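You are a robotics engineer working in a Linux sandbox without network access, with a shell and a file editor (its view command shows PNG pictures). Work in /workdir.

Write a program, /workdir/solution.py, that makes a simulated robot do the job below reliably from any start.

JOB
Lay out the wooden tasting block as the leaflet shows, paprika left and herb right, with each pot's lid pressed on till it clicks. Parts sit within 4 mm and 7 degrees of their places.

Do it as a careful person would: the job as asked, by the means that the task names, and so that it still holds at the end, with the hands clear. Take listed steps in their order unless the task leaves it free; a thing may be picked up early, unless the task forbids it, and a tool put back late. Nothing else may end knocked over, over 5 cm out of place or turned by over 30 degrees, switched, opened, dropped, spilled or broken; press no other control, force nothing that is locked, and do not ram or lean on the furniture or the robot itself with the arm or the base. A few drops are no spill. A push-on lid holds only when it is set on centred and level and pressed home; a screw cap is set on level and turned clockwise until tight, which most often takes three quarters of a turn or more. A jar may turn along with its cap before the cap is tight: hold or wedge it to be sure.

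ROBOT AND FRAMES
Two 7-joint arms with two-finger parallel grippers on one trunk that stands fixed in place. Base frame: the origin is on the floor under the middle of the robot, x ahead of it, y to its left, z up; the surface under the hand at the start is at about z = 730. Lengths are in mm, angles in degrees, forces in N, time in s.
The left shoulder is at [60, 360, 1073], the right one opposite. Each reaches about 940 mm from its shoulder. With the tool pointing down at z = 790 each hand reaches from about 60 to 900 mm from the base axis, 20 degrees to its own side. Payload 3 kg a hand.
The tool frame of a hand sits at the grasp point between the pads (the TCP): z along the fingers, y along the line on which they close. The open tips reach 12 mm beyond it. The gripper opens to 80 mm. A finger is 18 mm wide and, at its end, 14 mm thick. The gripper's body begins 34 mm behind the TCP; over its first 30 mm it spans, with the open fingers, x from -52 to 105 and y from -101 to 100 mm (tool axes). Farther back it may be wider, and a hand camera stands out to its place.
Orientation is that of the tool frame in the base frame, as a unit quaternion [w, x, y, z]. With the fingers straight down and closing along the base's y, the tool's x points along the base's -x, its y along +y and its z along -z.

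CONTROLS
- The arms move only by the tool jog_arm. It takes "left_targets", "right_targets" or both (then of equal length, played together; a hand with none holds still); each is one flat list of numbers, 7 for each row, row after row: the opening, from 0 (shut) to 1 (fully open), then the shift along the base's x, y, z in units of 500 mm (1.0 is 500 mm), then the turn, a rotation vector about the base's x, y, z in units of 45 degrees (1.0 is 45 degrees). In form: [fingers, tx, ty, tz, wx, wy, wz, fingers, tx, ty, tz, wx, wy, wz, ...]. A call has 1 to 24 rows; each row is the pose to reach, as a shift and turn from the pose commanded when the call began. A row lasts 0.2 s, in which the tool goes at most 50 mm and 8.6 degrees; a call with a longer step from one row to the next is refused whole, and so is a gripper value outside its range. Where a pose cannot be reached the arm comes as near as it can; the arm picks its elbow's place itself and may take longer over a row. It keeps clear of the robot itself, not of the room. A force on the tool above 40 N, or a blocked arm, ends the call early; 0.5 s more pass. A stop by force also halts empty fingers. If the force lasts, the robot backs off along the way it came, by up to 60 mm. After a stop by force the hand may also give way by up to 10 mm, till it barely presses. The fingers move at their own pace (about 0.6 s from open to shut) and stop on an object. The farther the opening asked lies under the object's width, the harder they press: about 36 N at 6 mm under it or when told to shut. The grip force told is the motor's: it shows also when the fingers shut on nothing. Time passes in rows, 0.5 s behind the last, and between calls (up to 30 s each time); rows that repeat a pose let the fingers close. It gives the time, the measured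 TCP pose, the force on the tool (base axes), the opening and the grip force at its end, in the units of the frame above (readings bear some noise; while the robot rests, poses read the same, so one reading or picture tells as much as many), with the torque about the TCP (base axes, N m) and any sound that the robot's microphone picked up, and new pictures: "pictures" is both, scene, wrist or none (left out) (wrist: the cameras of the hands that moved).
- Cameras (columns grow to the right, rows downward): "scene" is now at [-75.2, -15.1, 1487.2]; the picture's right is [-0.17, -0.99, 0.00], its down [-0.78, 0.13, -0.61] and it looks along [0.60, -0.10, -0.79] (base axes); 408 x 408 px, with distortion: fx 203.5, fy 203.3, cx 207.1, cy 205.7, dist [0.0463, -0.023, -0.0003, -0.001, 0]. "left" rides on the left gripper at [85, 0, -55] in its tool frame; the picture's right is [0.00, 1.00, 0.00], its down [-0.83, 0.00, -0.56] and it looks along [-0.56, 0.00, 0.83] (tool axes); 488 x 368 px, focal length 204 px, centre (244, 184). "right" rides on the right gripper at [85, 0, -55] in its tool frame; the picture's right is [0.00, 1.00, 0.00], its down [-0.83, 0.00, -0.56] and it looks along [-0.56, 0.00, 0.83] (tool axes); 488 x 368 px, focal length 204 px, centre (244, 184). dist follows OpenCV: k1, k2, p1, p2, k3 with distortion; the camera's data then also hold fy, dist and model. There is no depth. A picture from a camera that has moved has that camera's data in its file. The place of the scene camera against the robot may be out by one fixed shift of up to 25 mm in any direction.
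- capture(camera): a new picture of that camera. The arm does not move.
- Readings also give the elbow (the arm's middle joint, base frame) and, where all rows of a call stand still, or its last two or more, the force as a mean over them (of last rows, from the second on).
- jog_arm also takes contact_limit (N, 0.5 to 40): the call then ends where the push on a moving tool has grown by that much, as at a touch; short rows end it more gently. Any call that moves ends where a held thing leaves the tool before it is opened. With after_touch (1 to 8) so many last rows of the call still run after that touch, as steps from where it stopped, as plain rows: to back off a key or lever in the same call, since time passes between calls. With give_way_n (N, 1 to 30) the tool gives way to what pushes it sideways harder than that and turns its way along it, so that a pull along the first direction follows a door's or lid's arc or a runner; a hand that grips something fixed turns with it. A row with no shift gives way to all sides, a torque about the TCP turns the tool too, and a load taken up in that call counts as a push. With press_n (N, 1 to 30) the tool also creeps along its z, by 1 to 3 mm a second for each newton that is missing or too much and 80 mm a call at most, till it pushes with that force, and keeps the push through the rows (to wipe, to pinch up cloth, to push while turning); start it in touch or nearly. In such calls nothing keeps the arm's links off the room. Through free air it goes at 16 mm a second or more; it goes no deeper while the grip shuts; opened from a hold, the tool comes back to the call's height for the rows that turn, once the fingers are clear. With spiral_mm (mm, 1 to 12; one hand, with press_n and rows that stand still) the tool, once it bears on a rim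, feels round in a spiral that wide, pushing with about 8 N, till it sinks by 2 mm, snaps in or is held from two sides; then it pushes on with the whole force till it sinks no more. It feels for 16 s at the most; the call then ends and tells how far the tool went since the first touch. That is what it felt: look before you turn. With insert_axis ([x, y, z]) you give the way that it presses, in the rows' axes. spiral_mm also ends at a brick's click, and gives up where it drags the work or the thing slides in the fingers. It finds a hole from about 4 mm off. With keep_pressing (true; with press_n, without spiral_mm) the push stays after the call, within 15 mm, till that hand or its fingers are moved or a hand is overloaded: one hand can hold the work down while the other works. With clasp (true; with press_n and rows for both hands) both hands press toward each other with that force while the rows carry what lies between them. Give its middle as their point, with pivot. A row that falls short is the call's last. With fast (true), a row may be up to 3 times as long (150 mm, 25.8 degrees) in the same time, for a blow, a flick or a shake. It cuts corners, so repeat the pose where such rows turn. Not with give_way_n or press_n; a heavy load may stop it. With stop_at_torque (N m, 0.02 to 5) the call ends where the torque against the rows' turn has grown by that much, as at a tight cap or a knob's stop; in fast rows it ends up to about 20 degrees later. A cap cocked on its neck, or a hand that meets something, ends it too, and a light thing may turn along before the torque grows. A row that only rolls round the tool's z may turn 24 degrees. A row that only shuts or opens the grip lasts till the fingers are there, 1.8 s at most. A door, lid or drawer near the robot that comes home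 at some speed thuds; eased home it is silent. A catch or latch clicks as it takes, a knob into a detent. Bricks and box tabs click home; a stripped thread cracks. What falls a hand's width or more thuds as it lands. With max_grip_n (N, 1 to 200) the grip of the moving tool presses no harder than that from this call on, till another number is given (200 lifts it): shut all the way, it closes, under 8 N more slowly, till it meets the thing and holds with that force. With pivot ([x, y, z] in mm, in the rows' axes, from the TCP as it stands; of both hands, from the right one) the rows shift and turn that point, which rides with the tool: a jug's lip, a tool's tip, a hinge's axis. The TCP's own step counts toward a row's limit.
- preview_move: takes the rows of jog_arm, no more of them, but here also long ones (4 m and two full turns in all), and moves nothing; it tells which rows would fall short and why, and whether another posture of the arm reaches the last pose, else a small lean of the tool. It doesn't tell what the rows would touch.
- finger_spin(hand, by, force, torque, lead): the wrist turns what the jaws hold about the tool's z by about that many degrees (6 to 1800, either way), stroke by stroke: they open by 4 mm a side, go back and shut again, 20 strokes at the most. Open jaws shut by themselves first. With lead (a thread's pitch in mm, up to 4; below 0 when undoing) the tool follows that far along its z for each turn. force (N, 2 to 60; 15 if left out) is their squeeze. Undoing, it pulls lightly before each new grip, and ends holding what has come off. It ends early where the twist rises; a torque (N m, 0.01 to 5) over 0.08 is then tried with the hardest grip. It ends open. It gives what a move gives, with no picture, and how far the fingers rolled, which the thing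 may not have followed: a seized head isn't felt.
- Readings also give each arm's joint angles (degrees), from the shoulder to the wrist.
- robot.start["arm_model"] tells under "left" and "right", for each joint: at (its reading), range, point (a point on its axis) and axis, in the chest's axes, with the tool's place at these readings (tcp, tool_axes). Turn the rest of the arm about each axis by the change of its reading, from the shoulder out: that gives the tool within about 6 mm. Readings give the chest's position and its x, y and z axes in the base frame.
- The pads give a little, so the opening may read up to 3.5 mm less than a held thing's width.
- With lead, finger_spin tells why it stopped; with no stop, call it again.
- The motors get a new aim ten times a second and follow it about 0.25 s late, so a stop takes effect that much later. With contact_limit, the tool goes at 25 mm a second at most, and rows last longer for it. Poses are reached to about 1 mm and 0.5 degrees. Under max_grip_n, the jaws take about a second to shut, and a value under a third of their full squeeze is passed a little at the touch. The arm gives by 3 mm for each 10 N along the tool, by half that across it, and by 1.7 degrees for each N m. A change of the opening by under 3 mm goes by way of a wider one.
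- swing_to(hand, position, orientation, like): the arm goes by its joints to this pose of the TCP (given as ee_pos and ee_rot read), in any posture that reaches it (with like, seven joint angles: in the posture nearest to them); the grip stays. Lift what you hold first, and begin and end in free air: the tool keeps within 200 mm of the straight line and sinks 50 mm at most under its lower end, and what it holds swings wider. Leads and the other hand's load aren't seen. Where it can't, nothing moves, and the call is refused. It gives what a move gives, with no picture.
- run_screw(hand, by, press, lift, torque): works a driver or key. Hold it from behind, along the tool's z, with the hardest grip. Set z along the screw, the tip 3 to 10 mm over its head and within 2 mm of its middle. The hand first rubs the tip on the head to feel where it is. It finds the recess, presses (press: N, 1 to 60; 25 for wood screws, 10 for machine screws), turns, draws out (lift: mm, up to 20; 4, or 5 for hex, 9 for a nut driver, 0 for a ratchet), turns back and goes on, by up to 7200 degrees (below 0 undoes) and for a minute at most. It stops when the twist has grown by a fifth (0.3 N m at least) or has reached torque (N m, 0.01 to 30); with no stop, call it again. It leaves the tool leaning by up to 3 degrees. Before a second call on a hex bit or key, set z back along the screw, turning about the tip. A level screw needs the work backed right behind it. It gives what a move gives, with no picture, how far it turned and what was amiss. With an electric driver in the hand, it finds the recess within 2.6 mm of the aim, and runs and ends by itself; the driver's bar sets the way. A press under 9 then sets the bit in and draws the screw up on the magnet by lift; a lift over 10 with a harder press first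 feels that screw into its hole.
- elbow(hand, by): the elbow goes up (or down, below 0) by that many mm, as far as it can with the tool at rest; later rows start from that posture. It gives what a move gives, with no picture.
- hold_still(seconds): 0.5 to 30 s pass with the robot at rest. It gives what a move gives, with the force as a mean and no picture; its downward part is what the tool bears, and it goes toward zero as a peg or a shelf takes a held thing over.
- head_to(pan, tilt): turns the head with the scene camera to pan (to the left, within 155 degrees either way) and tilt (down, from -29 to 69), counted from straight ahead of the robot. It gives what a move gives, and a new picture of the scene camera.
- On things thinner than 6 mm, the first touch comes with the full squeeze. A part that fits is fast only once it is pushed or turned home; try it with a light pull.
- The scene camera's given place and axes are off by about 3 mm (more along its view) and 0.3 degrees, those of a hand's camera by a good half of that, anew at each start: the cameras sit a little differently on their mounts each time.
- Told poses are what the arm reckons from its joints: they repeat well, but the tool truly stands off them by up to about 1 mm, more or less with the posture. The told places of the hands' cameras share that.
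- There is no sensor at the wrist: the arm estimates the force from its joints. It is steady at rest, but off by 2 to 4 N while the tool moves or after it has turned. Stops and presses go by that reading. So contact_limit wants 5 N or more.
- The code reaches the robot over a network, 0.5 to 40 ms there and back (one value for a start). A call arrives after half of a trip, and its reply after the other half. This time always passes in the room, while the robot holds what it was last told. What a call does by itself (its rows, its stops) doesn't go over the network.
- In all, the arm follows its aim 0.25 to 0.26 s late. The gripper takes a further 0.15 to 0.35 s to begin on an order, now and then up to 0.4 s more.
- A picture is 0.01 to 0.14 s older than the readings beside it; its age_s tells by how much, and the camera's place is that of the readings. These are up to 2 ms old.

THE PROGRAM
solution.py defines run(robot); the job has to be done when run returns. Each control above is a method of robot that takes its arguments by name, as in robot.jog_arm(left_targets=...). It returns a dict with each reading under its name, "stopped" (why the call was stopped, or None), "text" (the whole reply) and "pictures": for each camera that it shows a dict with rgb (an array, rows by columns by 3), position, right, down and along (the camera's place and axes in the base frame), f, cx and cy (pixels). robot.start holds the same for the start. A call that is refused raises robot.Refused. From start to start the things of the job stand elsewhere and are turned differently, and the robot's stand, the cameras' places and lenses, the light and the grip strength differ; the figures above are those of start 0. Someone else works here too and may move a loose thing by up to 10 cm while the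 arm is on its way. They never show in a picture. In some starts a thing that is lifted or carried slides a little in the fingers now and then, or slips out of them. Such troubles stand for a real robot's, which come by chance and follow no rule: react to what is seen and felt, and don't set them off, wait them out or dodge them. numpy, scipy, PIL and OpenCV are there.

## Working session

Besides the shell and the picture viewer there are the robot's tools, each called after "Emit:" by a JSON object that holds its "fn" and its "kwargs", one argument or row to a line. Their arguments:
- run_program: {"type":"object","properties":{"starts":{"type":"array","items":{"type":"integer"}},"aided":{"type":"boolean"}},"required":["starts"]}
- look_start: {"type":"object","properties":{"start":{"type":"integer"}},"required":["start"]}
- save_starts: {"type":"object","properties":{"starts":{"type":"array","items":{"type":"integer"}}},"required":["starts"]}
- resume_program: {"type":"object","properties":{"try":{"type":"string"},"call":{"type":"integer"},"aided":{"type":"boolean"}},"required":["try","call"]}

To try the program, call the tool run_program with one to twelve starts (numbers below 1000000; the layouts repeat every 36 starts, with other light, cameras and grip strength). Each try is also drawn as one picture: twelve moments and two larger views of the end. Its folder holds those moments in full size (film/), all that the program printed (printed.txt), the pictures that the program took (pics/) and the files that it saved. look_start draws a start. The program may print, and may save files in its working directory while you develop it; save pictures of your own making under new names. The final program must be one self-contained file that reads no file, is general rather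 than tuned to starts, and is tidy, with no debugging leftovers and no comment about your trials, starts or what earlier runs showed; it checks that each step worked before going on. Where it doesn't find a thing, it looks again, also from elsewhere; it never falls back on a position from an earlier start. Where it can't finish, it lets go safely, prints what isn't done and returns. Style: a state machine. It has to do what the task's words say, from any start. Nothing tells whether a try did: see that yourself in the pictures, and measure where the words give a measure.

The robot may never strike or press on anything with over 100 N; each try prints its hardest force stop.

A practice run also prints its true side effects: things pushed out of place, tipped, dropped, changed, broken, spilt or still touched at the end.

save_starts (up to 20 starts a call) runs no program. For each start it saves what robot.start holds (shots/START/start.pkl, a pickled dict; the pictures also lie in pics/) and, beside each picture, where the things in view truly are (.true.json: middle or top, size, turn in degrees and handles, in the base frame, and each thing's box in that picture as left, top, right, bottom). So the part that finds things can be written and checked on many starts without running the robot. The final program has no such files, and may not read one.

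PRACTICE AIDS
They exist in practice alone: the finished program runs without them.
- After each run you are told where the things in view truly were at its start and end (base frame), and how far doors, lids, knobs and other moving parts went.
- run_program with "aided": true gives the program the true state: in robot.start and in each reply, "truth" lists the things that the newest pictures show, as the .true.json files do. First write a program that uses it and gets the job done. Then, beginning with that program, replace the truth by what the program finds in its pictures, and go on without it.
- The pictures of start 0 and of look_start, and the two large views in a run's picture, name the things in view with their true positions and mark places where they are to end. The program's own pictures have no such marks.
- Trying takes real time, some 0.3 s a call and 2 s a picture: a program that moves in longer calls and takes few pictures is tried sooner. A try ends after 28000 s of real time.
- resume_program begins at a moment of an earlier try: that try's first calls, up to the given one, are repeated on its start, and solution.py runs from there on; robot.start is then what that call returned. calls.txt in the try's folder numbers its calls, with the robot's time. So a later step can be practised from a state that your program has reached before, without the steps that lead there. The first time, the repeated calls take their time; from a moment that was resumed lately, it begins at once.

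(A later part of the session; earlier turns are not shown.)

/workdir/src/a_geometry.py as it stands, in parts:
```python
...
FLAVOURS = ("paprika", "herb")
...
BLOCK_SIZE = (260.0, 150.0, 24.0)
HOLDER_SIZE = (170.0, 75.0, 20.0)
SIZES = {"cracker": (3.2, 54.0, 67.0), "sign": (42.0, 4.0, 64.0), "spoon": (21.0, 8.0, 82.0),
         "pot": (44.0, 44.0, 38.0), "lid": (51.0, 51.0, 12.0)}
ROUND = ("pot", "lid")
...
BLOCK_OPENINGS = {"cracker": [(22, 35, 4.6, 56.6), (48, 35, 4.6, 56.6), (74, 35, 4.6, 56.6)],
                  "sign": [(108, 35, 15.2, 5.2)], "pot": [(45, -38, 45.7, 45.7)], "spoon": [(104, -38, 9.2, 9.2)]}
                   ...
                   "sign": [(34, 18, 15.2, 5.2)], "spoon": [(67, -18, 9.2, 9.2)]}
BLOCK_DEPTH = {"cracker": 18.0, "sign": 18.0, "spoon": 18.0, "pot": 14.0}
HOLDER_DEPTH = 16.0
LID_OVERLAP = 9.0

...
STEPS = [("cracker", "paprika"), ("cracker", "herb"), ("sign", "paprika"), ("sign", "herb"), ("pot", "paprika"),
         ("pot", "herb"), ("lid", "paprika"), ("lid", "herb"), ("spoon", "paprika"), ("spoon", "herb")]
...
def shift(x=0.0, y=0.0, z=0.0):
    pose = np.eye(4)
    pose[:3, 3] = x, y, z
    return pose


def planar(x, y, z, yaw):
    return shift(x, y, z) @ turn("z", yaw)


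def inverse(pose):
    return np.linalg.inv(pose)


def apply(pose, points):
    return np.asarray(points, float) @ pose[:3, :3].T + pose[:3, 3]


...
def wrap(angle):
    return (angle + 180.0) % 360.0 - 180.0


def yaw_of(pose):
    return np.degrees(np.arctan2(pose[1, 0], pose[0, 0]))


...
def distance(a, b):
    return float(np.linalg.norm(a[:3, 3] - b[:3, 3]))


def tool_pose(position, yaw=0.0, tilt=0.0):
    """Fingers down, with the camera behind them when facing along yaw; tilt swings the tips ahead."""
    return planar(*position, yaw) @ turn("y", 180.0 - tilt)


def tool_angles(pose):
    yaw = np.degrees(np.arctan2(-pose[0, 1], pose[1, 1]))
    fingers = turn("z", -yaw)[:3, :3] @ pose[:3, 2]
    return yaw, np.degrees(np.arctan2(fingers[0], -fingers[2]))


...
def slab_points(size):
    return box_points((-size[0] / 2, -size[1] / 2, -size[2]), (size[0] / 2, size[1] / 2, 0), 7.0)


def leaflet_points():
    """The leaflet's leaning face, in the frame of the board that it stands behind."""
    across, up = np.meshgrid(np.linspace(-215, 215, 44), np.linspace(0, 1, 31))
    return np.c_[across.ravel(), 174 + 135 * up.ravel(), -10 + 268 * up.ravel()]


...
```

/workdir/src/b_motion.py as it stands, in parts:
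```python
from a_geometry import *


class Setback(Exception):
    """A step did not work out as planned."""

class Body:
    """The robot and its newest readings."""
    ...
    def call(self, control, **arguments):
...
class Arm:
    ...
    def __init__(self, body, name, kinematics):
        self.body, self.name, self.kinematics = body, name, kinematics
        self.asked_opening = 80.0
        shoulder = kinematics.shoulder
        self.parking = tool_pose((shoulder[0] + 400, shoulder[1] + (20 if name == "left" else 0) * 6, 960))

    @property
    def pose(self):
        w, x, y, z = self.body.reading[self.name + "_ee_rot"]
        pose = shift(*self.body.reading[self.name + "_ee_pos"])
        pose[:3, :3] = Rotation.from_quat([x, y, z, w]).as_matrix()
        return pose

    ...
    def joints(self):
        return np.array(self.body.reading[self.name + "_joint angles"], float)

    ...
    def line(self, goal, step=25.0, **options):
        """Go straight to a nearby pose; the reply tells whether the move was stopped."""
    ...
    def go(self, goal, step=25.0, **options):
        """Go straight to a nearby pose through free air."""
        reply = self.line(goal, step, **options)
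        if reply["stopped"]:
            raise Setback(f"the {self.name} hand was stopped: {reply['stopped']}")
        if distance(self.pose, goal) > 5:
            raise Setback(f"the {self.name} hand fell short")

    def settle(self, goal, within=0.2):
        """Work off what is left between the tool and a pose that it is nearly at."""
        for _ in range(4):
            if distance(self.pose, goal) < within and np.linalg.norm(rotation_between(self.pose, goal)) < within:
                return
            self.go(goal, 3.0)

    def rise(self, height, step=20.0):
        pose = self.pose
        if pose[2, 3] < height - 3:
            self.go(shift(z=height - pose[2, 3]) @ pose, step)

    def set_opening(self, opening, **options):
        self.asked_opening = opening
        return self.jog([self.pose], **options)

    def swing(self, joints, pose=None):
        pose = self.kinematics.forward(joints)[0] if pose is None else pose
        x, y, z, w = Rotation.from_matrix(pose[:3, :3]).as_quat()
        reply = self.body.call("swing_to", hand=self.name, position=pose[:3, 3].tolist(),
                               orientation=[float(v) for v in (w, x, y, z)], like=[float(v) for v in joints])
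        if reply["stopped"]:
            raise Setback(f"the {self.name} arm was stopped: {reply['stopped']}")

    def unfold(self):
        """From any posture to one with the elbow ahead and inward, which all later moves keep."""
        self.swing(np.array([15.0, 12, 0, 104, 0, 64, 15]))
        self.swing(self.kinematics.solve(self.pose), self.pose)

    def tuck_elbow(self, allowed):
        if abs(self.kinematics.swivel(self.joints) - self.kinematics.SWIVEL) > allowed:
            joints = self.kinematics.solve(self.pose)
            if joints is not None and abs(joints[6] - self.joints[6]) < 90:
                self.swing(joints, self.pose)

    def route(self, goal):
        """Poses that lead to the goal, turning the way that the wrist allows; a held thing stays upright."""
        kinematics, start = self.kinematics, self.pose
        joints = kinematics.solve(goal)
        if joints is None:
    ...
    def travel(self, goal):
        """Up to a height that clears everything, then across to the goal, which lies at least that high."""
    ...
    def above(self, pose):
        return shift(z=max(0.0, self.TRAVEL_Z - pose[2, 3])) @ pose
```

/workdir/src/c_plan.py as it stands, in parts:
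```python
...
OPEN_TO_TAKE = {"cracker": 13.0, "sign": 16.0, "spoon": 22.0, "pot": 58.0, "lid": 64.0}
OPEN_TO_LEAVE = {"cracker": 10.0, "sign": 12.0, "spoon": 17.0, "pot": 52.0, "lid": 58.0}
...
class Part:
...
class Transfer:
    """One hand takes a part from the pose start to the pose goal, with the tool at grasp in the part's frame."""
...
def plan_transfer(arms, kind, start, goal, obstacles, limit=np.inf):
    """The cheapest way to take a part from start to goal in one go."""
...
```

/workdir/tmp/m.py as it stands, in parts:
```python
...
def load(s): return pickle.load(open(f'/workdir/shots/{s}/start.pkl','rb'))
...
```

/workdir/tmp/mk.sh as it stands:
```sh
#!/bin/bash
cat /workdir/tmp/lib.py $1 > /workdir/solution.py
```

```bash
cd /workdir; cat > tmp/build.py <<'EOF'
import sys,re
files=sys.argv[1:]
out=[]
for f in files:
    s=open(f).read()
    s=re.sub(r'^from [a-z]_\w+ import \*\n','',s,flags=re.M)
    out.append(s.strip('\n'))
open('/workdir/solution.py','w').write('\n\n\n'.join(out)+'\n')
EOF
cat > tmp/aided1.py <<'EOF'
import pickle, time
LOG=[]
NAMES={('pot','paprika'):'paprika dip pot',('pot','herb'):'herb dip pot',('lid','paprika'):'orange pot lid',('lid','herb'):'green pot lid'}
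def tname(kind,fl): return NAMES.get((kind,fl)) or ('tasting spoon' if kind=='spoon' else f'{fl} {kind}')
class Dev:
    def __init__(s,robot):
        s.body=Body(robot); s.arms=list(s.body.arms.values()); s.truth=list(robot.start['truth'])
    def snap(s,arm,tag):
        r=s.body.call('capture',camera=arm if isinstance(arm,str) else arm.name)
        P=dict(r['pictures'][arm if isinstance(arm,str) else arm.name]); P['tag']=tag; P['truth']=r.get('truth'); P['t']=s.body.reading['time_s']
        if not isinstance(arm,str): P['ee']=arm.pose[:3,3]; P['R']=arm.pose[:3,:3]; P['opening']=arm.opening; P['hand']=arm.name
        LOG.append(P); return r['truth']
def tpose(t,kind):
    h=SIZES[kind][2]
    return planar(t['centre'][0],t['centre'][1],t['centre'][2]-h/2,t['yaw'] if kind not in ROUND else 0)
def say(body,arm,tag,r):
    print(f"  {tag} t={body.reading['time_s']:.1f} z={arm.pose[2,3]:.1f} op={arm.opening} F={body.reading[arm.name+'_wrist_force']} stop={r['stopped']}", [k for k in r if 'sound' in k or 'hear' in k], [l for l in r['text'].split('\n') if 'click' in l or 'sound' in l or 'thud' in l or 'slid' in l or 'slip' in l])
def run(robot):
    try: job(robot)
    finally: pickle.dump(LOG,open('log.pkl','wb'))
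def job(robot):
    D=Dev(robot); body=D.body; arms=D.arms; L,R=arms
    for a in (R,L):
        a.unfold()
        a.travel(a.parking)
    tr=D.snap('scene','scene0')
    T={}
    for t in tr: T.setdefault(t['name'],[]).append(t)
    print({k:len(v) for k,v in T.items()})
    for t in D.truth:
        if not any(np.linalg.norm(np.array(t['centre'])-u['centre'])<3 for u in T.get(t['name'],[])): T.setdefault(t['name'],[]).append(t); print('added',t['name'])
    B=T['tasting block'][0]; B=planar(*B['centre'][:2],764,B['yaw'])
    H=[planar(*T[n][0]['centre'][:2],760,T[n][0]['yaw'])@shift(-34,-18) for n in('herb sign','paprika sign')]
    board=planar(*(H[0][:2,3]+H[1][:2,3])/2,740,yaw_of(H[0]))@shift(0,75)
    parts=[]
    for kind in SIZES:
        for fl in (FLAVOURS if kind!='spoon' else (None,)):
            for t in T[tname(kind,fl)]: parts.append(Part(kind,fl,tpose(t,kind)))
    fixed=np.vstack([apply(B,slab_points(BLOCK_SIZE)),apply(board,leaflet_points())]+[apply(h,slab_points(HOLDER_SIZE)) for h in H])
    done=set(); last=None; pots={}
    for kind,fl in STEPS:
        sgn=-1 if fl=='paprika' else 1
        for o in BLOCK_OPENINGS['pot' if kind=='lid' else kind]:
            local=shift(sgn*o[0],o[1],-BLOCK_DEPTH[kind] if kind!='lid' else -BLOCK_DEPTH['pot']+38-LID_OVERLAP)
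            goal=B@local
            best=Transfer(np.inf); bp=None
            for p in [p for p in parts if p.kind==kind and p.flavour in(fl,None) and p not in done]:
                pts=np.vstack([fixed]+[q.points for q in parts if q is not p and not(kind=='lid' and q.kind=='pot' and q.flavour==fl)])
                t=plan_transfer(arms,kind,p.pose,goal,pts,best.cost)
                if t.arm: best=t;bp=p
            if bp is None: print('NO PLAN',kind,fl); continue
            arm=best.arm
            print(kind,fl,o[0],arm.name,'cost %.0f'%best.cost,'tilt %.0f'%tool_angles(best.grasp)[1],'t',body.reading['time_s'],flush=True)
            if last is not None and last is not arm: last.travel(last.parking)
            last=arm
            try:
                take=best.start@best.grasp
                arm.asked_opening=OPEN_TO_TAKE[kind]
                arm.travel(arm.above(take))
                arm.go(shift(z=45)@take)
                tr=D.snap(arm,f'prepick {kind} {fl}')
                c=[t for t in tr if t['name']==tname(kind,fl)]
                if c:
                    t=min(c,key=lambda t:np.linalg.norm(np.array(t['centre'][:2])-bp.pose[:2,3])); now=tpose(t,kind)
                    d=now[:3,3]-bp.pose[:3,3]
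                    if np.linalg.norm(d)>1: print('  MOVED',d,t)
                    take=shift(*d)@take
                else: print('  not in view')
                arm.go(shift(z=18)@take,10); arm.settle(shift(z=18)@take)
                arm.go(take,6); arm.settle(take)
                D.snap(arm,f'atpick {kind} {fl}')
                r=arm.set_opening(0); say(body,arm,'shut',r)
                held=inverse(arm.pose)@shift(*d)@best.start
                D.snap(arm,f'shut {kind} {fl}')
                arm.go(shift(z=25)@arm.pose,8)
                arm.rise(arm.TRAVEL_Z)
                tr=D.snap(arm,f'lifted {kind} {fl}')
                put=best.goal@inverse(held)
                depth=BLOCK_DEPTH.get(kind,LID_OVERLAP)
                arm.travel(arm.above(put))
                tr=D.snap(arm,f'over {kind} {fl}')
                c=[t for t in tr if t['name']=='tasting block']
                if c:
                    B2=planar(*c[0]['centre'][:2],764,c[0]['yaw'])
                    if distance(B,B2)>0.5: print('  BLOCK MOVED',c[0])
                    put=B2@inverse(B)@put; B=B2
                arm.go(shift(z=depth+6)@put,15); arm.settle(shift(z=depth+6)@put)
                tr=D.snap(arm,f'hover {kind} {fl}')
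                c=[t for t in tr if t['name']==tname(kind,fl)]
                exp=arm.pose@held
                if c:
                    t=min(c,key=lambda t:np.linalg.norm(np.array(t['centre'][:2])-exp[:2,3]))
                    print('  held err',np.round(tpose(t,kind)[:3,3]-exp[:3,3],1),'yaw',round(wrap(t['yaw']-yaw_of(exp)),1),'tilt',t.get('tilt'),'op',arm.opening)
                r=arm.line(shift(z=-3)@put,2.5,contact_limit=6); say(body,arm,'insert',r)
                print('  depth left %.1f'%(arm.pose[2,3]-put[2,3]))
                if kind=='lid':
                    for k in range(6):
                        r=arm.line(shift(z=-2)@arm.pose,1); say(body,arm,'press',r)
                        if r['stopped']: print(r['text']); break
                D.snap(arm,f'in {kind} {fl}')
                r=arm.set_opening(OPEN_TO_LEAVE[kind])
                arm.go(shift(z=40)@arm.pose,10)
                tr=D.snap(arm,f'after {kind} {fl}')
                c=[t for t in tr if t['name']==tname(kind,fl)]
                if c:
                    t=min(c,key=lambda t:np.linalg.norm(np.array(t['centre'][:2])-goal[:2,3]))
                    print('  placed',np.round(apply(inverse(B@local),tpose(t,kind)[:3,3]),1),'yaw',round(wrap(t['yaw']-yaw_of(B)),1),'tilt',t.get('tilt'),t.get('foot_top_z'))
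                arm.rise(arm.TRAVEL_Z)
            except Setback as e:
                print('  SETBACK',e); print(body.reading['text']); arm.set_opening(OPEN_TO_LEAVE[kind]); arm.rise(arm.TRAVEL_Z)
            bp.pose=goal; done.add(bp)
    last.travel(last.parking)
    D.snap('scene','end')
EOF
python3 - <<'EOF'
import re
s=open('/workdir/src/b_motion.py').read()
s=s.replace('''        shoulder = kinematics.shoulder
        self.parking = tool_pose((shoulder[0] + 400, shoulder[1] + (20 if name == "left" else 0) * 6, 960))
''','''        self.parking = tool_pose(PARKING[name])
''').replace('''from a_geometry import *

''','''from a_geometry import *

PARKING = {"left": (460.0, 480.0, 960.0), "right": (460.0, -360.0, 960.0)}

''',1)
open('/workdir/src/b_motion.py','w').write(s)
EOF
python3 tmp/build.py src/a_geometry.py src/b_motion.py src/c_plan.py tmp/aided1.py; python3 -c "import solution"; python3 -c "
import pickle; s=pickle.load(open('/workdir/shots/0/start.pkl','rb')); print(s.keys())"
```

```text
dict_keys(['stopped', 'text', 'time_s', 'left_ee_pos', 'left_ee_rot', 'left_wrist_force', 'left_wrist_torque', 'left_opening', 'left_grip_force', 'left_joint angles', 'left_elbow', 'right_ee_pos', 'right_ee_rot', 'right_wrist_force', 'right_wrist_torque', 'right_opening', 'right_grip_force', 'right_joint angles', 'right_elbow', 'chest position', 'chest axes', 'head pan, tilt', 'pictures', 'arm_model'])
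```

Emit:
{"fn": "run_program", "kwargs": {
  "starts": [0],
  "aided": true
}}

```text
start 0: the program ran to its end; ended at 532 s after 485 calls; force stops 0; side effects: none; picture: runs/008_start0/film.png
truly, at the start (base frame, mm): tasting block middle [630.0, -197.0, 752.0], turned -143.0 degrees; paprika cracker middle [625.0, -393.0, 777.0], turned -90.0 degrees; paprika cracker middle [625.0, 79.0, 777.0], turned -90.0 degrees; paprika cracker middle [625.0, -449.0, 777.0], turned -90.0 degrees; paprika dip pot middle [833.0, -109.0, 759.0], turned 61.0 degrees; tasting spoon middle [607.0, -27.0, 785.0], turned -90.0 degrees; paprika sign middle [643.0, -494.0, 776.0], turned -90.0 degrees; herb cracker middle [625.0, 107.0, 777.0], turned -90.0 degrees; herb cracker middle [625.0, -421.0, 777.0], turned -90.0 degrees; herb cracker middle [625.0, 51.0, 777.0], turned -90.0 degrees; herb dip pot middle [759.0, -515.0, 759.0], turned -117.0 degrees; tasting spoon middle [607.0, -527.0, 785.0], turned -90.0 degrees; herb sign middle [643.0, 6.0, 776.0], turned -90.0 degrees; orange pot lid middle [837.0, -534.0, 746.0], turned -167.0 degrees; green pot lid middle [778.0, 41.0, 746.0], turned 125.0 degrees; slotted holder middle [625.0, 40.0, 750.0], turned -90.0 degrees
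truly, at the end (base frame, mm): tasting block middle [630.0, -197.0, 752.0], turned -143.0 degrees; paprika cracker middle [670.0, -212.0, 779.0], turned -143.0 degrees; paprika cracker middle [711.0, -180.0, 779.0], turned -143.0 degrees; paprika cracker middle [690.0, -197.0, 779.0], turned -143.0 degrees; paprika dip pot middle [645.0, -139.0, 765.0], turned 24.0 degrees; tasting spoon middle [690.0, -104.0, 787.0], turned -143.0 degrees; paprika sign middle [738.0, -160.0, 778.0], turned -143.0 degrees; herb cracker middle [634.0, -238.0, 779.0], turned -143.0 degrees; herb cracker middle [613.0, -254.0, 779.0], turned -143.0 degrees; herb cracker middle [592.0, -270.0, 779.0], turned -143.0 degrees; herb dip pot middle [571.0, -194.0, 765.0], turned 25.0 degrees; tasting spoon middle [524.0, -229.0, 787.0], turned -143.0 degrees; herb sign middle [565.0, -290.0, 778.0], turned -143.0 degrees; orange pot lid middle [645.0, -139.0, 783.0], turned -175.0 degrees; green pot lid middle [571.0, -194.0, 784.0], turned 102.0 degrees; slotted holder middle [625.0, -460.0, 750.0], turned -90.0 degrees
orce: 0.0
left_joint angles: [100.7, 26.6, -115.7, 148.9, 32.2, 48.3, -40.4]
left_elbow: [112.9, 239.0, 1372.2]
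right_ee_pos: [643.0, -139.6, 820.2]
right_ee_rot: [0.067, 0.196, 0.978, -0.012]
right_wrist_force: [0.7, 1.0, -0.9]
right_wrist_torque: [-0.15, 0.13, -0.13]
right_opening: 58.0
right_grip_force: 0.0
right_joint angles: [49.4, 36.4, -27.6, 114.4, 21.5, 28.8, 31.5]
right_elbow: [249.0, -197.9, 1284.0]
right joints allow a turn about the tool's z of: [110.0, -290.0]
chest position: [0.1, 0.1, 1073.1]
chest axes: [[1.0, 0.0, 0.0], [0.0, 1.0, 0.0], [0.0, 0.0, 1.0]]
head pan, tilt: [-9.7, 52.3]
lid herb 45 left cost 8 tilt 8 t 418.1
  shut t=443.8 z=754.5 op=50.2 F=[-0.2, 0.7, 1.7] stop=None [] []
  SETBACK swing_to was refused: it found no way there; nothing moved
time_s: 450.6
left_ee_pos: [571.0, -193.9, 900.2]
left_ee_rot: [0.06, 0.445, 0.893, -0.036]
left_wrist_force: [-1.0, -1.7, 2.8]
left_wrist_torque: [0.37, -0.1, 0.0]
left_opening: 50.2
left_grip_force: 36.0
left_joint angles: [56.8, 44.0, -12.6, 81.6, 13.5, 47.8, -13.3]
left_elbow: [227.2, 137.9, 1244.0]
right_ee_pos: [460.4, -360.2, 959.9]
right_ee_rot: [0.001, 0.001, 1.0, -0.002]
right_wrist_force: [3.4, 1.3, -0.7]
right_wrist_torque: [0.03, 0.5, -0.01]
right_opening: 58.0
right_grip_force: 0.1
right_joint angles: [123.2, 27.9, -120.9, 152.1, 32.5, 47.9, -23.9]
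right_elbow: [59.2, -229.0, 1372.2]
left joints allow a turn about the tool's z of: [220.0, 0.0]
chest position: [0.0, 0.1, 1073.1]
chest axes: [[1.0, -0.0001, 0.0], [0.0001, 1.0, 0.0], [0.0, 0.0, 1.0]]
head pan, tilt: [-9.7, 52.3]
spoon paprika 104 right cost 1 tilt 0 t 451.8
  shut t=476.2 z=804.1 op=5.4 F=[7.5, 3.9, -6.4] stop=None [] []
  held err [ 1.   0.4 -0.1] yaw 0.4 tilt 0 op 5.4
  insert t=489.8 z=805.9 op=5.4 F=[0.5, 0.1, 2.7] stop=stopped in row 12 (right hand): the force on the tool changed by as much as was asked; the commanded pose now lies on the row's line, as far along as the tool got [] []
  depth left -0.2
  placed [ 0.1 -0.2  0. ] yaw 0.0 tilt 0 [746.0, 828.0]
spoon herb 104 right cost 3 tilt 0 t 494.3
  shut t=511.3 z=803.9 op=5.4 F=[2.5, -0.5, -2.9] stop=None [] []
  held err [ 1.2 -1.   0.2] yaw 0.0 tilt 0 op 5.4
  insert t=525.6 z=805.7 op=5.4 F=[-1.7, -1.1, 1.8] stop=stopped in row 13 (right hand): the force on the tool changed by as much as was asked; the commanded pose now lies on the row's line, as far along as the tool got [] []
  depth left -0.2
  placed [-0.1 -0.2  0. ] yaw 0.0 tilt 0 [746.0, 828.0]
```

```bash
cd /workdir; cut -c1-260 runs/008_start0/printed.txt | grep -v "^left_\|^right_\|^chest\|^head"; ls runs/008_start0; head -60 runs/008_start0/calls.txt | cut -c1-200
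```

```text
{'tasting block': 1, 'paprika cracker': 3, 'paprika dip pot': 1, 'tasting spoon': 2, 'paprika sign': 1, 'herb cracker': 3, 'herb dip pot': 1, 'herb sign': 1, 'orange pot lid': 1, 'green pot lid': 1, 'slotted holder': 1}
added slotted holder
cracker paprika 22 right cost 5 tilt 0 t 19.0
  shut t=36.2 z=802.5 op=2.6 F=[-0.2, 1.3, -0.6] stop=None [] []
  held err [-0.  -0.7  0.3] yaw 0.2 tilt 0 op 2.6
  insert t=49.9 z=804.5 op=2.6 F=[-0.2, 0.8, 1.8] stop=stopped in row 12 (right hand): the force on the tool changed by as much as was asked; the commanded pose now lies on the row's line, as far along as the tool got [] []
  depth left -0.5
  placed [-0.1  0.5 -0.5] yaw 0.0 tilt 0 [746.0, 813.0]
cracker paprika 48 right cost 8 tilt 0 t 54.2
  shut t=68.6 z=806.6 op=2.4 F=[4.0, 1.4, -2.1] stop=None [] []
  held err [ 0.2 -0.1  0.6] yaw -0.2 tilt 0 op 2.4
  insert t=82.3 z=808.5 op=2.4 F=[-1.1, -0.6, 4.5] stop=None [] []
  depth left -0.6
  placed [ 0.1  1.1 -0.5] yaw 0.0 tilt 0 [746.0, 813.0]
cracker paprika 74 right cost 8 tilt 0 t 87.2
  shut t=101.8 z=805.9 op=2.4 F=[3.0, 0.2, -4.2] stop=None [] []
  held err [0.7 0.9 0.7] yaw 0.2 tilt 1 op 2.4
  insert t=115.9 z=807.7 op=2.4 F=[0.0, 0.7, 1.5] stop=stopped in row 13 (right hand): the force on the tool changed by as much as was asked; the commanded pose now lies on the row's line, as far along as the tool got [] []
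  depth left -0.7
  placed [-0.9  0.2 -0.5] yaw 0.0 tilt 0 [746.0, 813.0]
cracker herb 22 right cost 2 tilt 0 t 119.8
  shut t=135.0 z=802.8 op=2.6 F=[4.4, 1.3, -3.7] stop=None [] []
  held err [ 0.4 -0.9  0.3] yaw 0.0 tilt 0 op 2.6
  insert t=149.3 z=805.0 op=2.6 F=[0.6, 0.0, 0.3] stop=stopped in row 12 (right hand): the force on the tool changed by as much as was asked; the commanded pose now lies on the row's line, as far along as the tool got [] []
  depth left -0.3
  placed [ 0.1  0.9 -0.5] yaw 0.0 tilt 0 [746.0, 813.0]
cracker herb 48 right cost 7 tilt 0 t 153.4
  shut t=168.0 z=806.4 op=2.4 F=[2.9, 0.0, -3.5] stop=None [] []
  held err [-0.4 -0.3  0.3] yaw 0.1 tilt 0 op 2.4
  insert t=181.5 z=808.4 op=2.4 F=[-1.1, -1.2, 0.0] stop=stopped in row 12 (right hand): the force on the tool changed by as much as was asked; the commanded pose now lies on the row's line, as far along as the tool got [] []
  depth left -0.5
  placed [-0.1  0.3 -0.5] yaw 0.0 tilt 0 [746.0, 813.0]
cracker herb 74 right cost 8 tilt 0 t 185.6
  shut t=200.4 z=806.4 op=2.4 F=[3.2, 1.1, -4.0] stop=None [] []
  held err [-0.2  0.7  1.4] yaw -0.0 tilt 0 op 2.4
  insert t=214.9 z=807.9 op=2.4 F=[-0.4, -0.4, 0.7] stop=stopped in row 12 (right hand): the force on the tool changed by as much as was asked; the commanded pose now lies on the row's line, as far along as the tool got [] []
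  depth left -1.0
  placed [ 0.3  0.4 -0.5] yaw 0.0 tilt 0 [746.0, 813.0]
sign paprika 108 right cost 4 tilt 0 t 219.3
  shut t=237.3 z=800.0 op=3.6 F=[8.9, 0.8, -7.6] stop=None [] []
  held err [ 0.4 -0.9  0.3] yaw -0.1 tilt 0 op 3.6
  insert t=252.0 z=802.2 op=3.6 F=[0.4, 0.1, 0.6] stop=stopped in row 13 (right hand): the force on the tool changed by as much as was asked; the commanded pose now lies on the row's line, as far along as the tool got [] []
  depth left 0.2
  placed [-0.3 -1.   0. ] yaw 0.0 tilt 2 [746.0, 810.0]
sign herb 108 right cost 4 tilt 0 t 256.2
  shut t=270.9 z=801.0 op=3.6 F=[1.8, 2.0, -2.0] stop=None [] []
  held err [ 0.2  0.1 -0.1] yaw 0.0 tilt 0 op 3.6
  insert t=286.5 z=802.7 op=3.6 F=[0.5, 0.0, 2.4] stop=stopped in row 12 (right hand): the force on the tool changed by as much as was asked; the commanded pose now lies on the row's line, as far along as the tool got [] []
  depth left -0.3
  placed [-0.1  0.2  0. ] yaw 0.0 tilt 0 [746.0, 810.0]
pot paprika 45 right cost 18 tilt 16 t 290.8
  shut t=308.8 z=773.0 op=43.0 F=[-4.4, 0.5, 3.2] stop=None [] []
  held err [ 0.8 -0.   0.6] yaw 61.2 tilt 0 op 43.0
  insert t=322.6 z=780.0 op=43.0 F=[1.7, -0.1, -0.6] stop=None [] []
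  depth left -3.0
  placed [-0.5  0.9 -4. ] yaw 167.0 tilt 0 [746.0, 784.0]
pot herb 45 right cost 2 tilt 0 t 326.9
  shut t=343.8 z=772.6 op=43.0 F=[1.2, 2.2, -2.6] stop=None [] []
  held err [-0.7  0.  -0.2] yaw -101.9 tilt 0 op 43.0
  insert t=362.9 z=779.5 op=43.0 F=[-1.2, 1.5, 0.0] stop=None [] []
  depth left -3.1
  placed [ 0.3  0.1 -4. ] yaw 168.0 tilt 0 [746.0, 784.0]
lid paprika 45 right cost 9 tilt 8 t 367.5
  shut t=388.3 z=754.7 op=50.0 F=[-7.8, -1.6, 6.1] stop=None [] []
  held err [-0.  -0.1  0.4] yaw -151.9 tilt 0 op 50.0
  insert t=404.4 z=792.7 op=50.0 F=[2.4, 0.0, 1.8] stop=stopped in row 9 (right hand): the force on the tool changed by as much as was asked; the commanded pose now lies on the row's line, as far along as the tool got [] []
  depth left -1.0
  press t=405.7 z=792.5 op=50.0 F=[1.6, -0.2, 4.8] stop=None [] []
  press t=407.0 z=792.2 op=50.0 F=[-0.2, -0.7, 9.5] stop=None [] []
  press t=408.3 z=791.2 op=50.0 F=[0.7, -2.1, 12.1] stop=None ['heard'] []
  press t=409.6 z=791.1 op=50.0 F=[-0.4, -1.9, 15.1] stop=None [] []
  press t=410.9 z=791.1 op=50.0 F=[-1.6, -2.5, 19.2] stop=None [] []
  press t=412.2 z=790.9 op=50.0 F=[-3.2, -3.2, 23.2] stop=None [] []
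  SETBACK the right hand fell short
time_s: 415.9
right joints allow a turn about the tool's z of: [110.0, -290.0]
lid herb 45 left cost 8 tilt 8 t 418.1
  shut t=443.8 z=754.5 op=50.2 F=[-0.2, 0.7, 1.7] stop=None [] []
  SETBACK swing_to was refused: it found no way there; nothing moved
time_s: 450.6
left joints allow a turn about the tool's z of: [220.0, 0.0]
spoon paprika 104 right cost 1 tilt 0 t 451.8
  shut t=476.2 z=804.1 op=5.4 F=[7.5, 3.9, -6.4] stop=None [] []
  held err [ 1.   0.4 -0.1] yaw 0.4 tilt 0 op 5.4
  insert t=489.8 z=805.9 op=5.4 F=[0.5, 0.1, 2.7] stop=stopped in row 12 (right hand): the force on the tool changed by as much as was asked; the commanded pose now lies on the row's line, as far along as the tool got [] []
  depth left -0.2
  placed [ 0.1 -0.2  0. ] yaw 0.0 tilt 0 [746.0, 828.0]
spoon herb 104 right cost 3 tilt 0 t 494.3
  shut t=511.3 z=803.9 op=5.4 F=[2.5, -0.5, -2.9] stop=None [] []
  held err [ 1.2 -1.   0.2] yaw 0.0 tilt 0 op 5.4
  insert t=525.6 z=805.7 op=5.4 F=[-1.7, -1.1, 1.8] stop=stopped in row 13 (right hand): the force on the tool changed by as much as was asked; the commanded pose now lies on the row's line, as far along as the tool got [] []
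  depth left -0.2
  placed [-0.1 -0.2  0. ] yaw 0.0 tilt 0 [746.0, 828.0]
calls.txt
film
film.png
log.pkl
pics
printed.txt
solution.py
1 1.8 s swing_to
2 4.2 s swing_to
3 6.9 s jog_arm
4 9.6 s swing_to
5 10.8 s swing_to
6 13.2 s swing_to
7 16.4 s jog_arm
8 19.0 s swing_to
9 19.0 s capture
10 21.1 s jog_arm
11 24.0 s swing_to
12 25.3 s jog_arm
13 25.3 s capture
14 26.6 s jog_arm
15 27.5 s jog_arm
16 28.4 s jog_arm
17 29.3 s jog_arm
18 30.2 s jog_arm
19 31.5 s jog_arm
20 32.4 s jog_arm
21 33.3 s jog_arm
22 34.2 s jog_arm
23 35.1 s jog_arm
24 35.1 s capture
25 36.2 s jog_arm
26 36.2 s capture
27 37.7 s jog_arm
28 39.2 s jog_arm
29 39.2 s capture
30 41.7 s jog_arm
31 41.7 s capture
32 43.4 s jog_arm
33 44.3 s jog_arm
34 45.2 s jog_arm
35 46.1 s jog_arm
36 47.0 s jog_arm
37 47.0 s capture
38 49.9 s jog_arm
39 49.9 s capture
40 51.2 s jog_arm
41 52.9 s jog_arm
42 52.9 s capture
43 54.2 s jog_arm
44 56.8 s jog_arm
45 57.9 s jog_arm
46 57.9 s capture
47 59.2 s jog_arm
48 60.1 s jog_arm
49 61.0 s jog_arm
50 61.9 s jog_arm
51 62.8 s jog_arm
52 64.1 s jog_arm
53 65.0 s jog_arm
54 65.9 s jog_arm
55 66.8 s jog_arm
56 67.7 s jog_arm
57 67.7 s capture
58 68.6 s jog_arm
59 68.6 s capture
60 70.1 s jog_arm
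```

View /workdir/runs/008_start0/film.png

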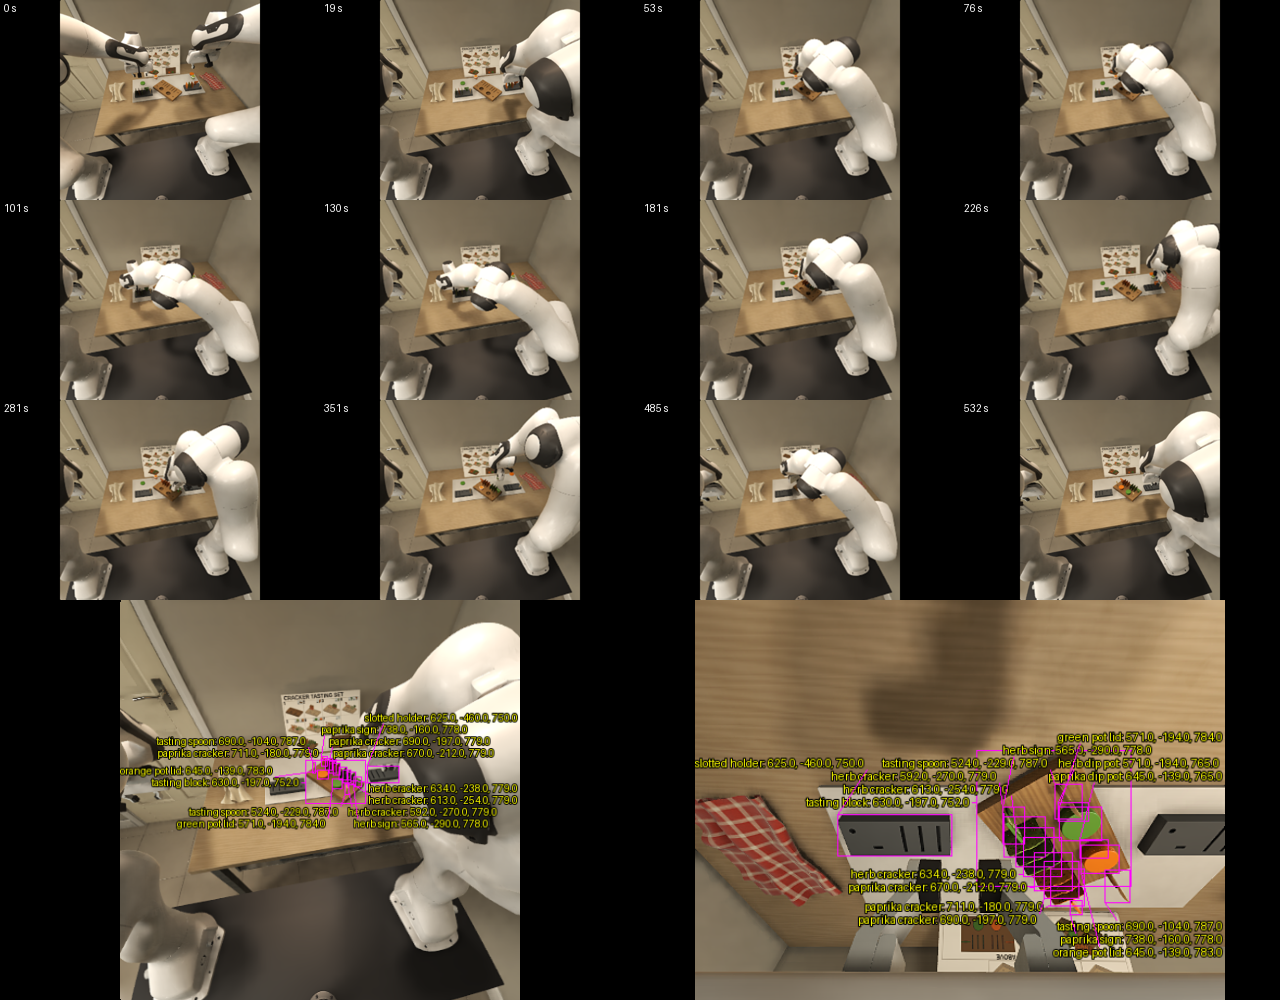

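```bash
cd /workdir; sed -i 's/"pot": 14.0}/"pot": 18.0}/; s/^LID_OVERLAP = 9.0/LID_OVERLAP = 7.0/' src/a_geometry.py
python3 - <<'EOF'
s=open('/workdir/src/b_motion.py').read()
s=s.replace('''                self.swing(joints, self.pose)

    def route''','''                try:
                    self.swing(joints, self.pose)
                except Setback as e:
                    print("  tuck", e, self.joints, joints.round())

    def route''')
open('/workdir/src/b_motion.py','w').write(s)
s=open('/workdir/tmp/aided1.py').read()
s=s.replace('''def run(robot):
    try: job(robot)
    finally: pickle.dump(LOG,open('log.pkl','wb'))''','''CALLS=[]
class Proxy:
    def __init__(s,r): s._r=r; s.start=r.start; s.Refused=r.Refused
    def __getattr__(s,n):
        f=getattr(s._r,n)
        def g(**k):
            r=f(**k); CALLS.append((n,k,{a:b for a,b in r.items() if a!='pictures'}))
            if r.get('heard'): print('  HEARD',r['heard'],r['time_s'])
            if r.get('stopped') and 'as much as was asked' not in r['stopped']: print('  STOPPED',r['stopped'],r['time_s'])
            return r
        return g
def run(robot):
    try: job(Proxy(robot))
    finally: pickle.dump(LOG,open('log.pkl','wb')); pickle.dump(CALLS,open('calls.pkl','wb'))''')
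s=s.replace('''    tr=D.snap('scene','scene0')
''','''    tr=D.snap('scene','scene0')
    R.travel(tool_pose((600,-330,1000),0,-15)); tr=tr+D.snap(R,'survey R')
    R.travel(tool_pose((600,-130,1000),0,-15)); tr=tr+D.snap(R,'survey M')
    R.travel(R.parking)
    L.travel(tool_pose((600,100,1000),0,-15)); tr=tr+D.snap(L,'survey L')
    L.travel(L.parking)
    tr=list({(t['name'],tuple(t['centre'])):t for t in tr}.values())
''')
s=s.replace("arm.go(shift(z=18)@take,10); arm.settle(shift(z=18)@take)","arm.go(shift(z=18)@take,10)")
s=s.replace("arm.go(take,6); arm.settle(take)\n                D.snap(arm,f'atpick {kind} {fl}')","arm.go(take,6); arm.go(take)")
s=s.replace("                tr=D.snap(arm,f'lifted {kind} {fl}')\n","")
s=s.replace("arm.settle(shift(z=depth+6)@put)","arm.go(shift(z=depth+6)@put)")
s=s.replace("                D.snap(arm,f'in {kind} {fl}')\n","")
s=s.replace("""                        if r['stopped']: print(r['text']); break
""","""                        if r['stopped'] or r.get('heard'): break
                    arm.line(shift(z=2*k+2)@arm.pose)
""")
s=s.replace("print('  SETBACK',e); print(body.reading['text']); arm.set_opening","print('  SETBACK',e); D.snap(arm,'setback'); D.snap('scene','setback'); arm.set_opening")
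s=s.replace("say(body,arm,'shut',r)","").replace("say(body,arm,'insert',r)","").replace("say(body,arm,'press',r)","")
s=s.replace("""                    print('  held err',""","""                    if np.linalg.norm(tpose(t,kind)[:3,3]-exp[:3,3])>1.6 or t.get('tilt',0)>1: print('  held err',""")
s=s.replace("print('  depth left %.1f'%(arm.pose[2,3]-put[2,3]))","if arm.pose[2,3]-put[2,3]>1.5: print('  depth left %.1f'%(arm.pose[2,3]-put[2,3]))")
s=s.replace("                    print('  placed',","                    if np.linalg.norm(apply(inverse(B@local),tpose(t,kind)[:3,3]))>2: print('  placed',")
s=s.replace("print(kind,fl,o[0],arm.name,'cost %.0f'%best.cost,'tilt %.0f'%tool_angles(best.grasp)[1],'t',body.reading['time_s'],flush=True)","print(kind[:3],fl[0],arm.name[0],'%.0f'%tool_angles(best.grasp)[1],'t%.0f'%body.reading['time_s'],end='; ',flush=True)")
open('/workdir/tmp/aided1.py','w').write(s)
EOF
python3 tmp/build.py src/a_geometry.py src/b_motion.py src/c_plan.py tmp/aided1.py; python3 -c "import solution"
```

```text
(no output)
```

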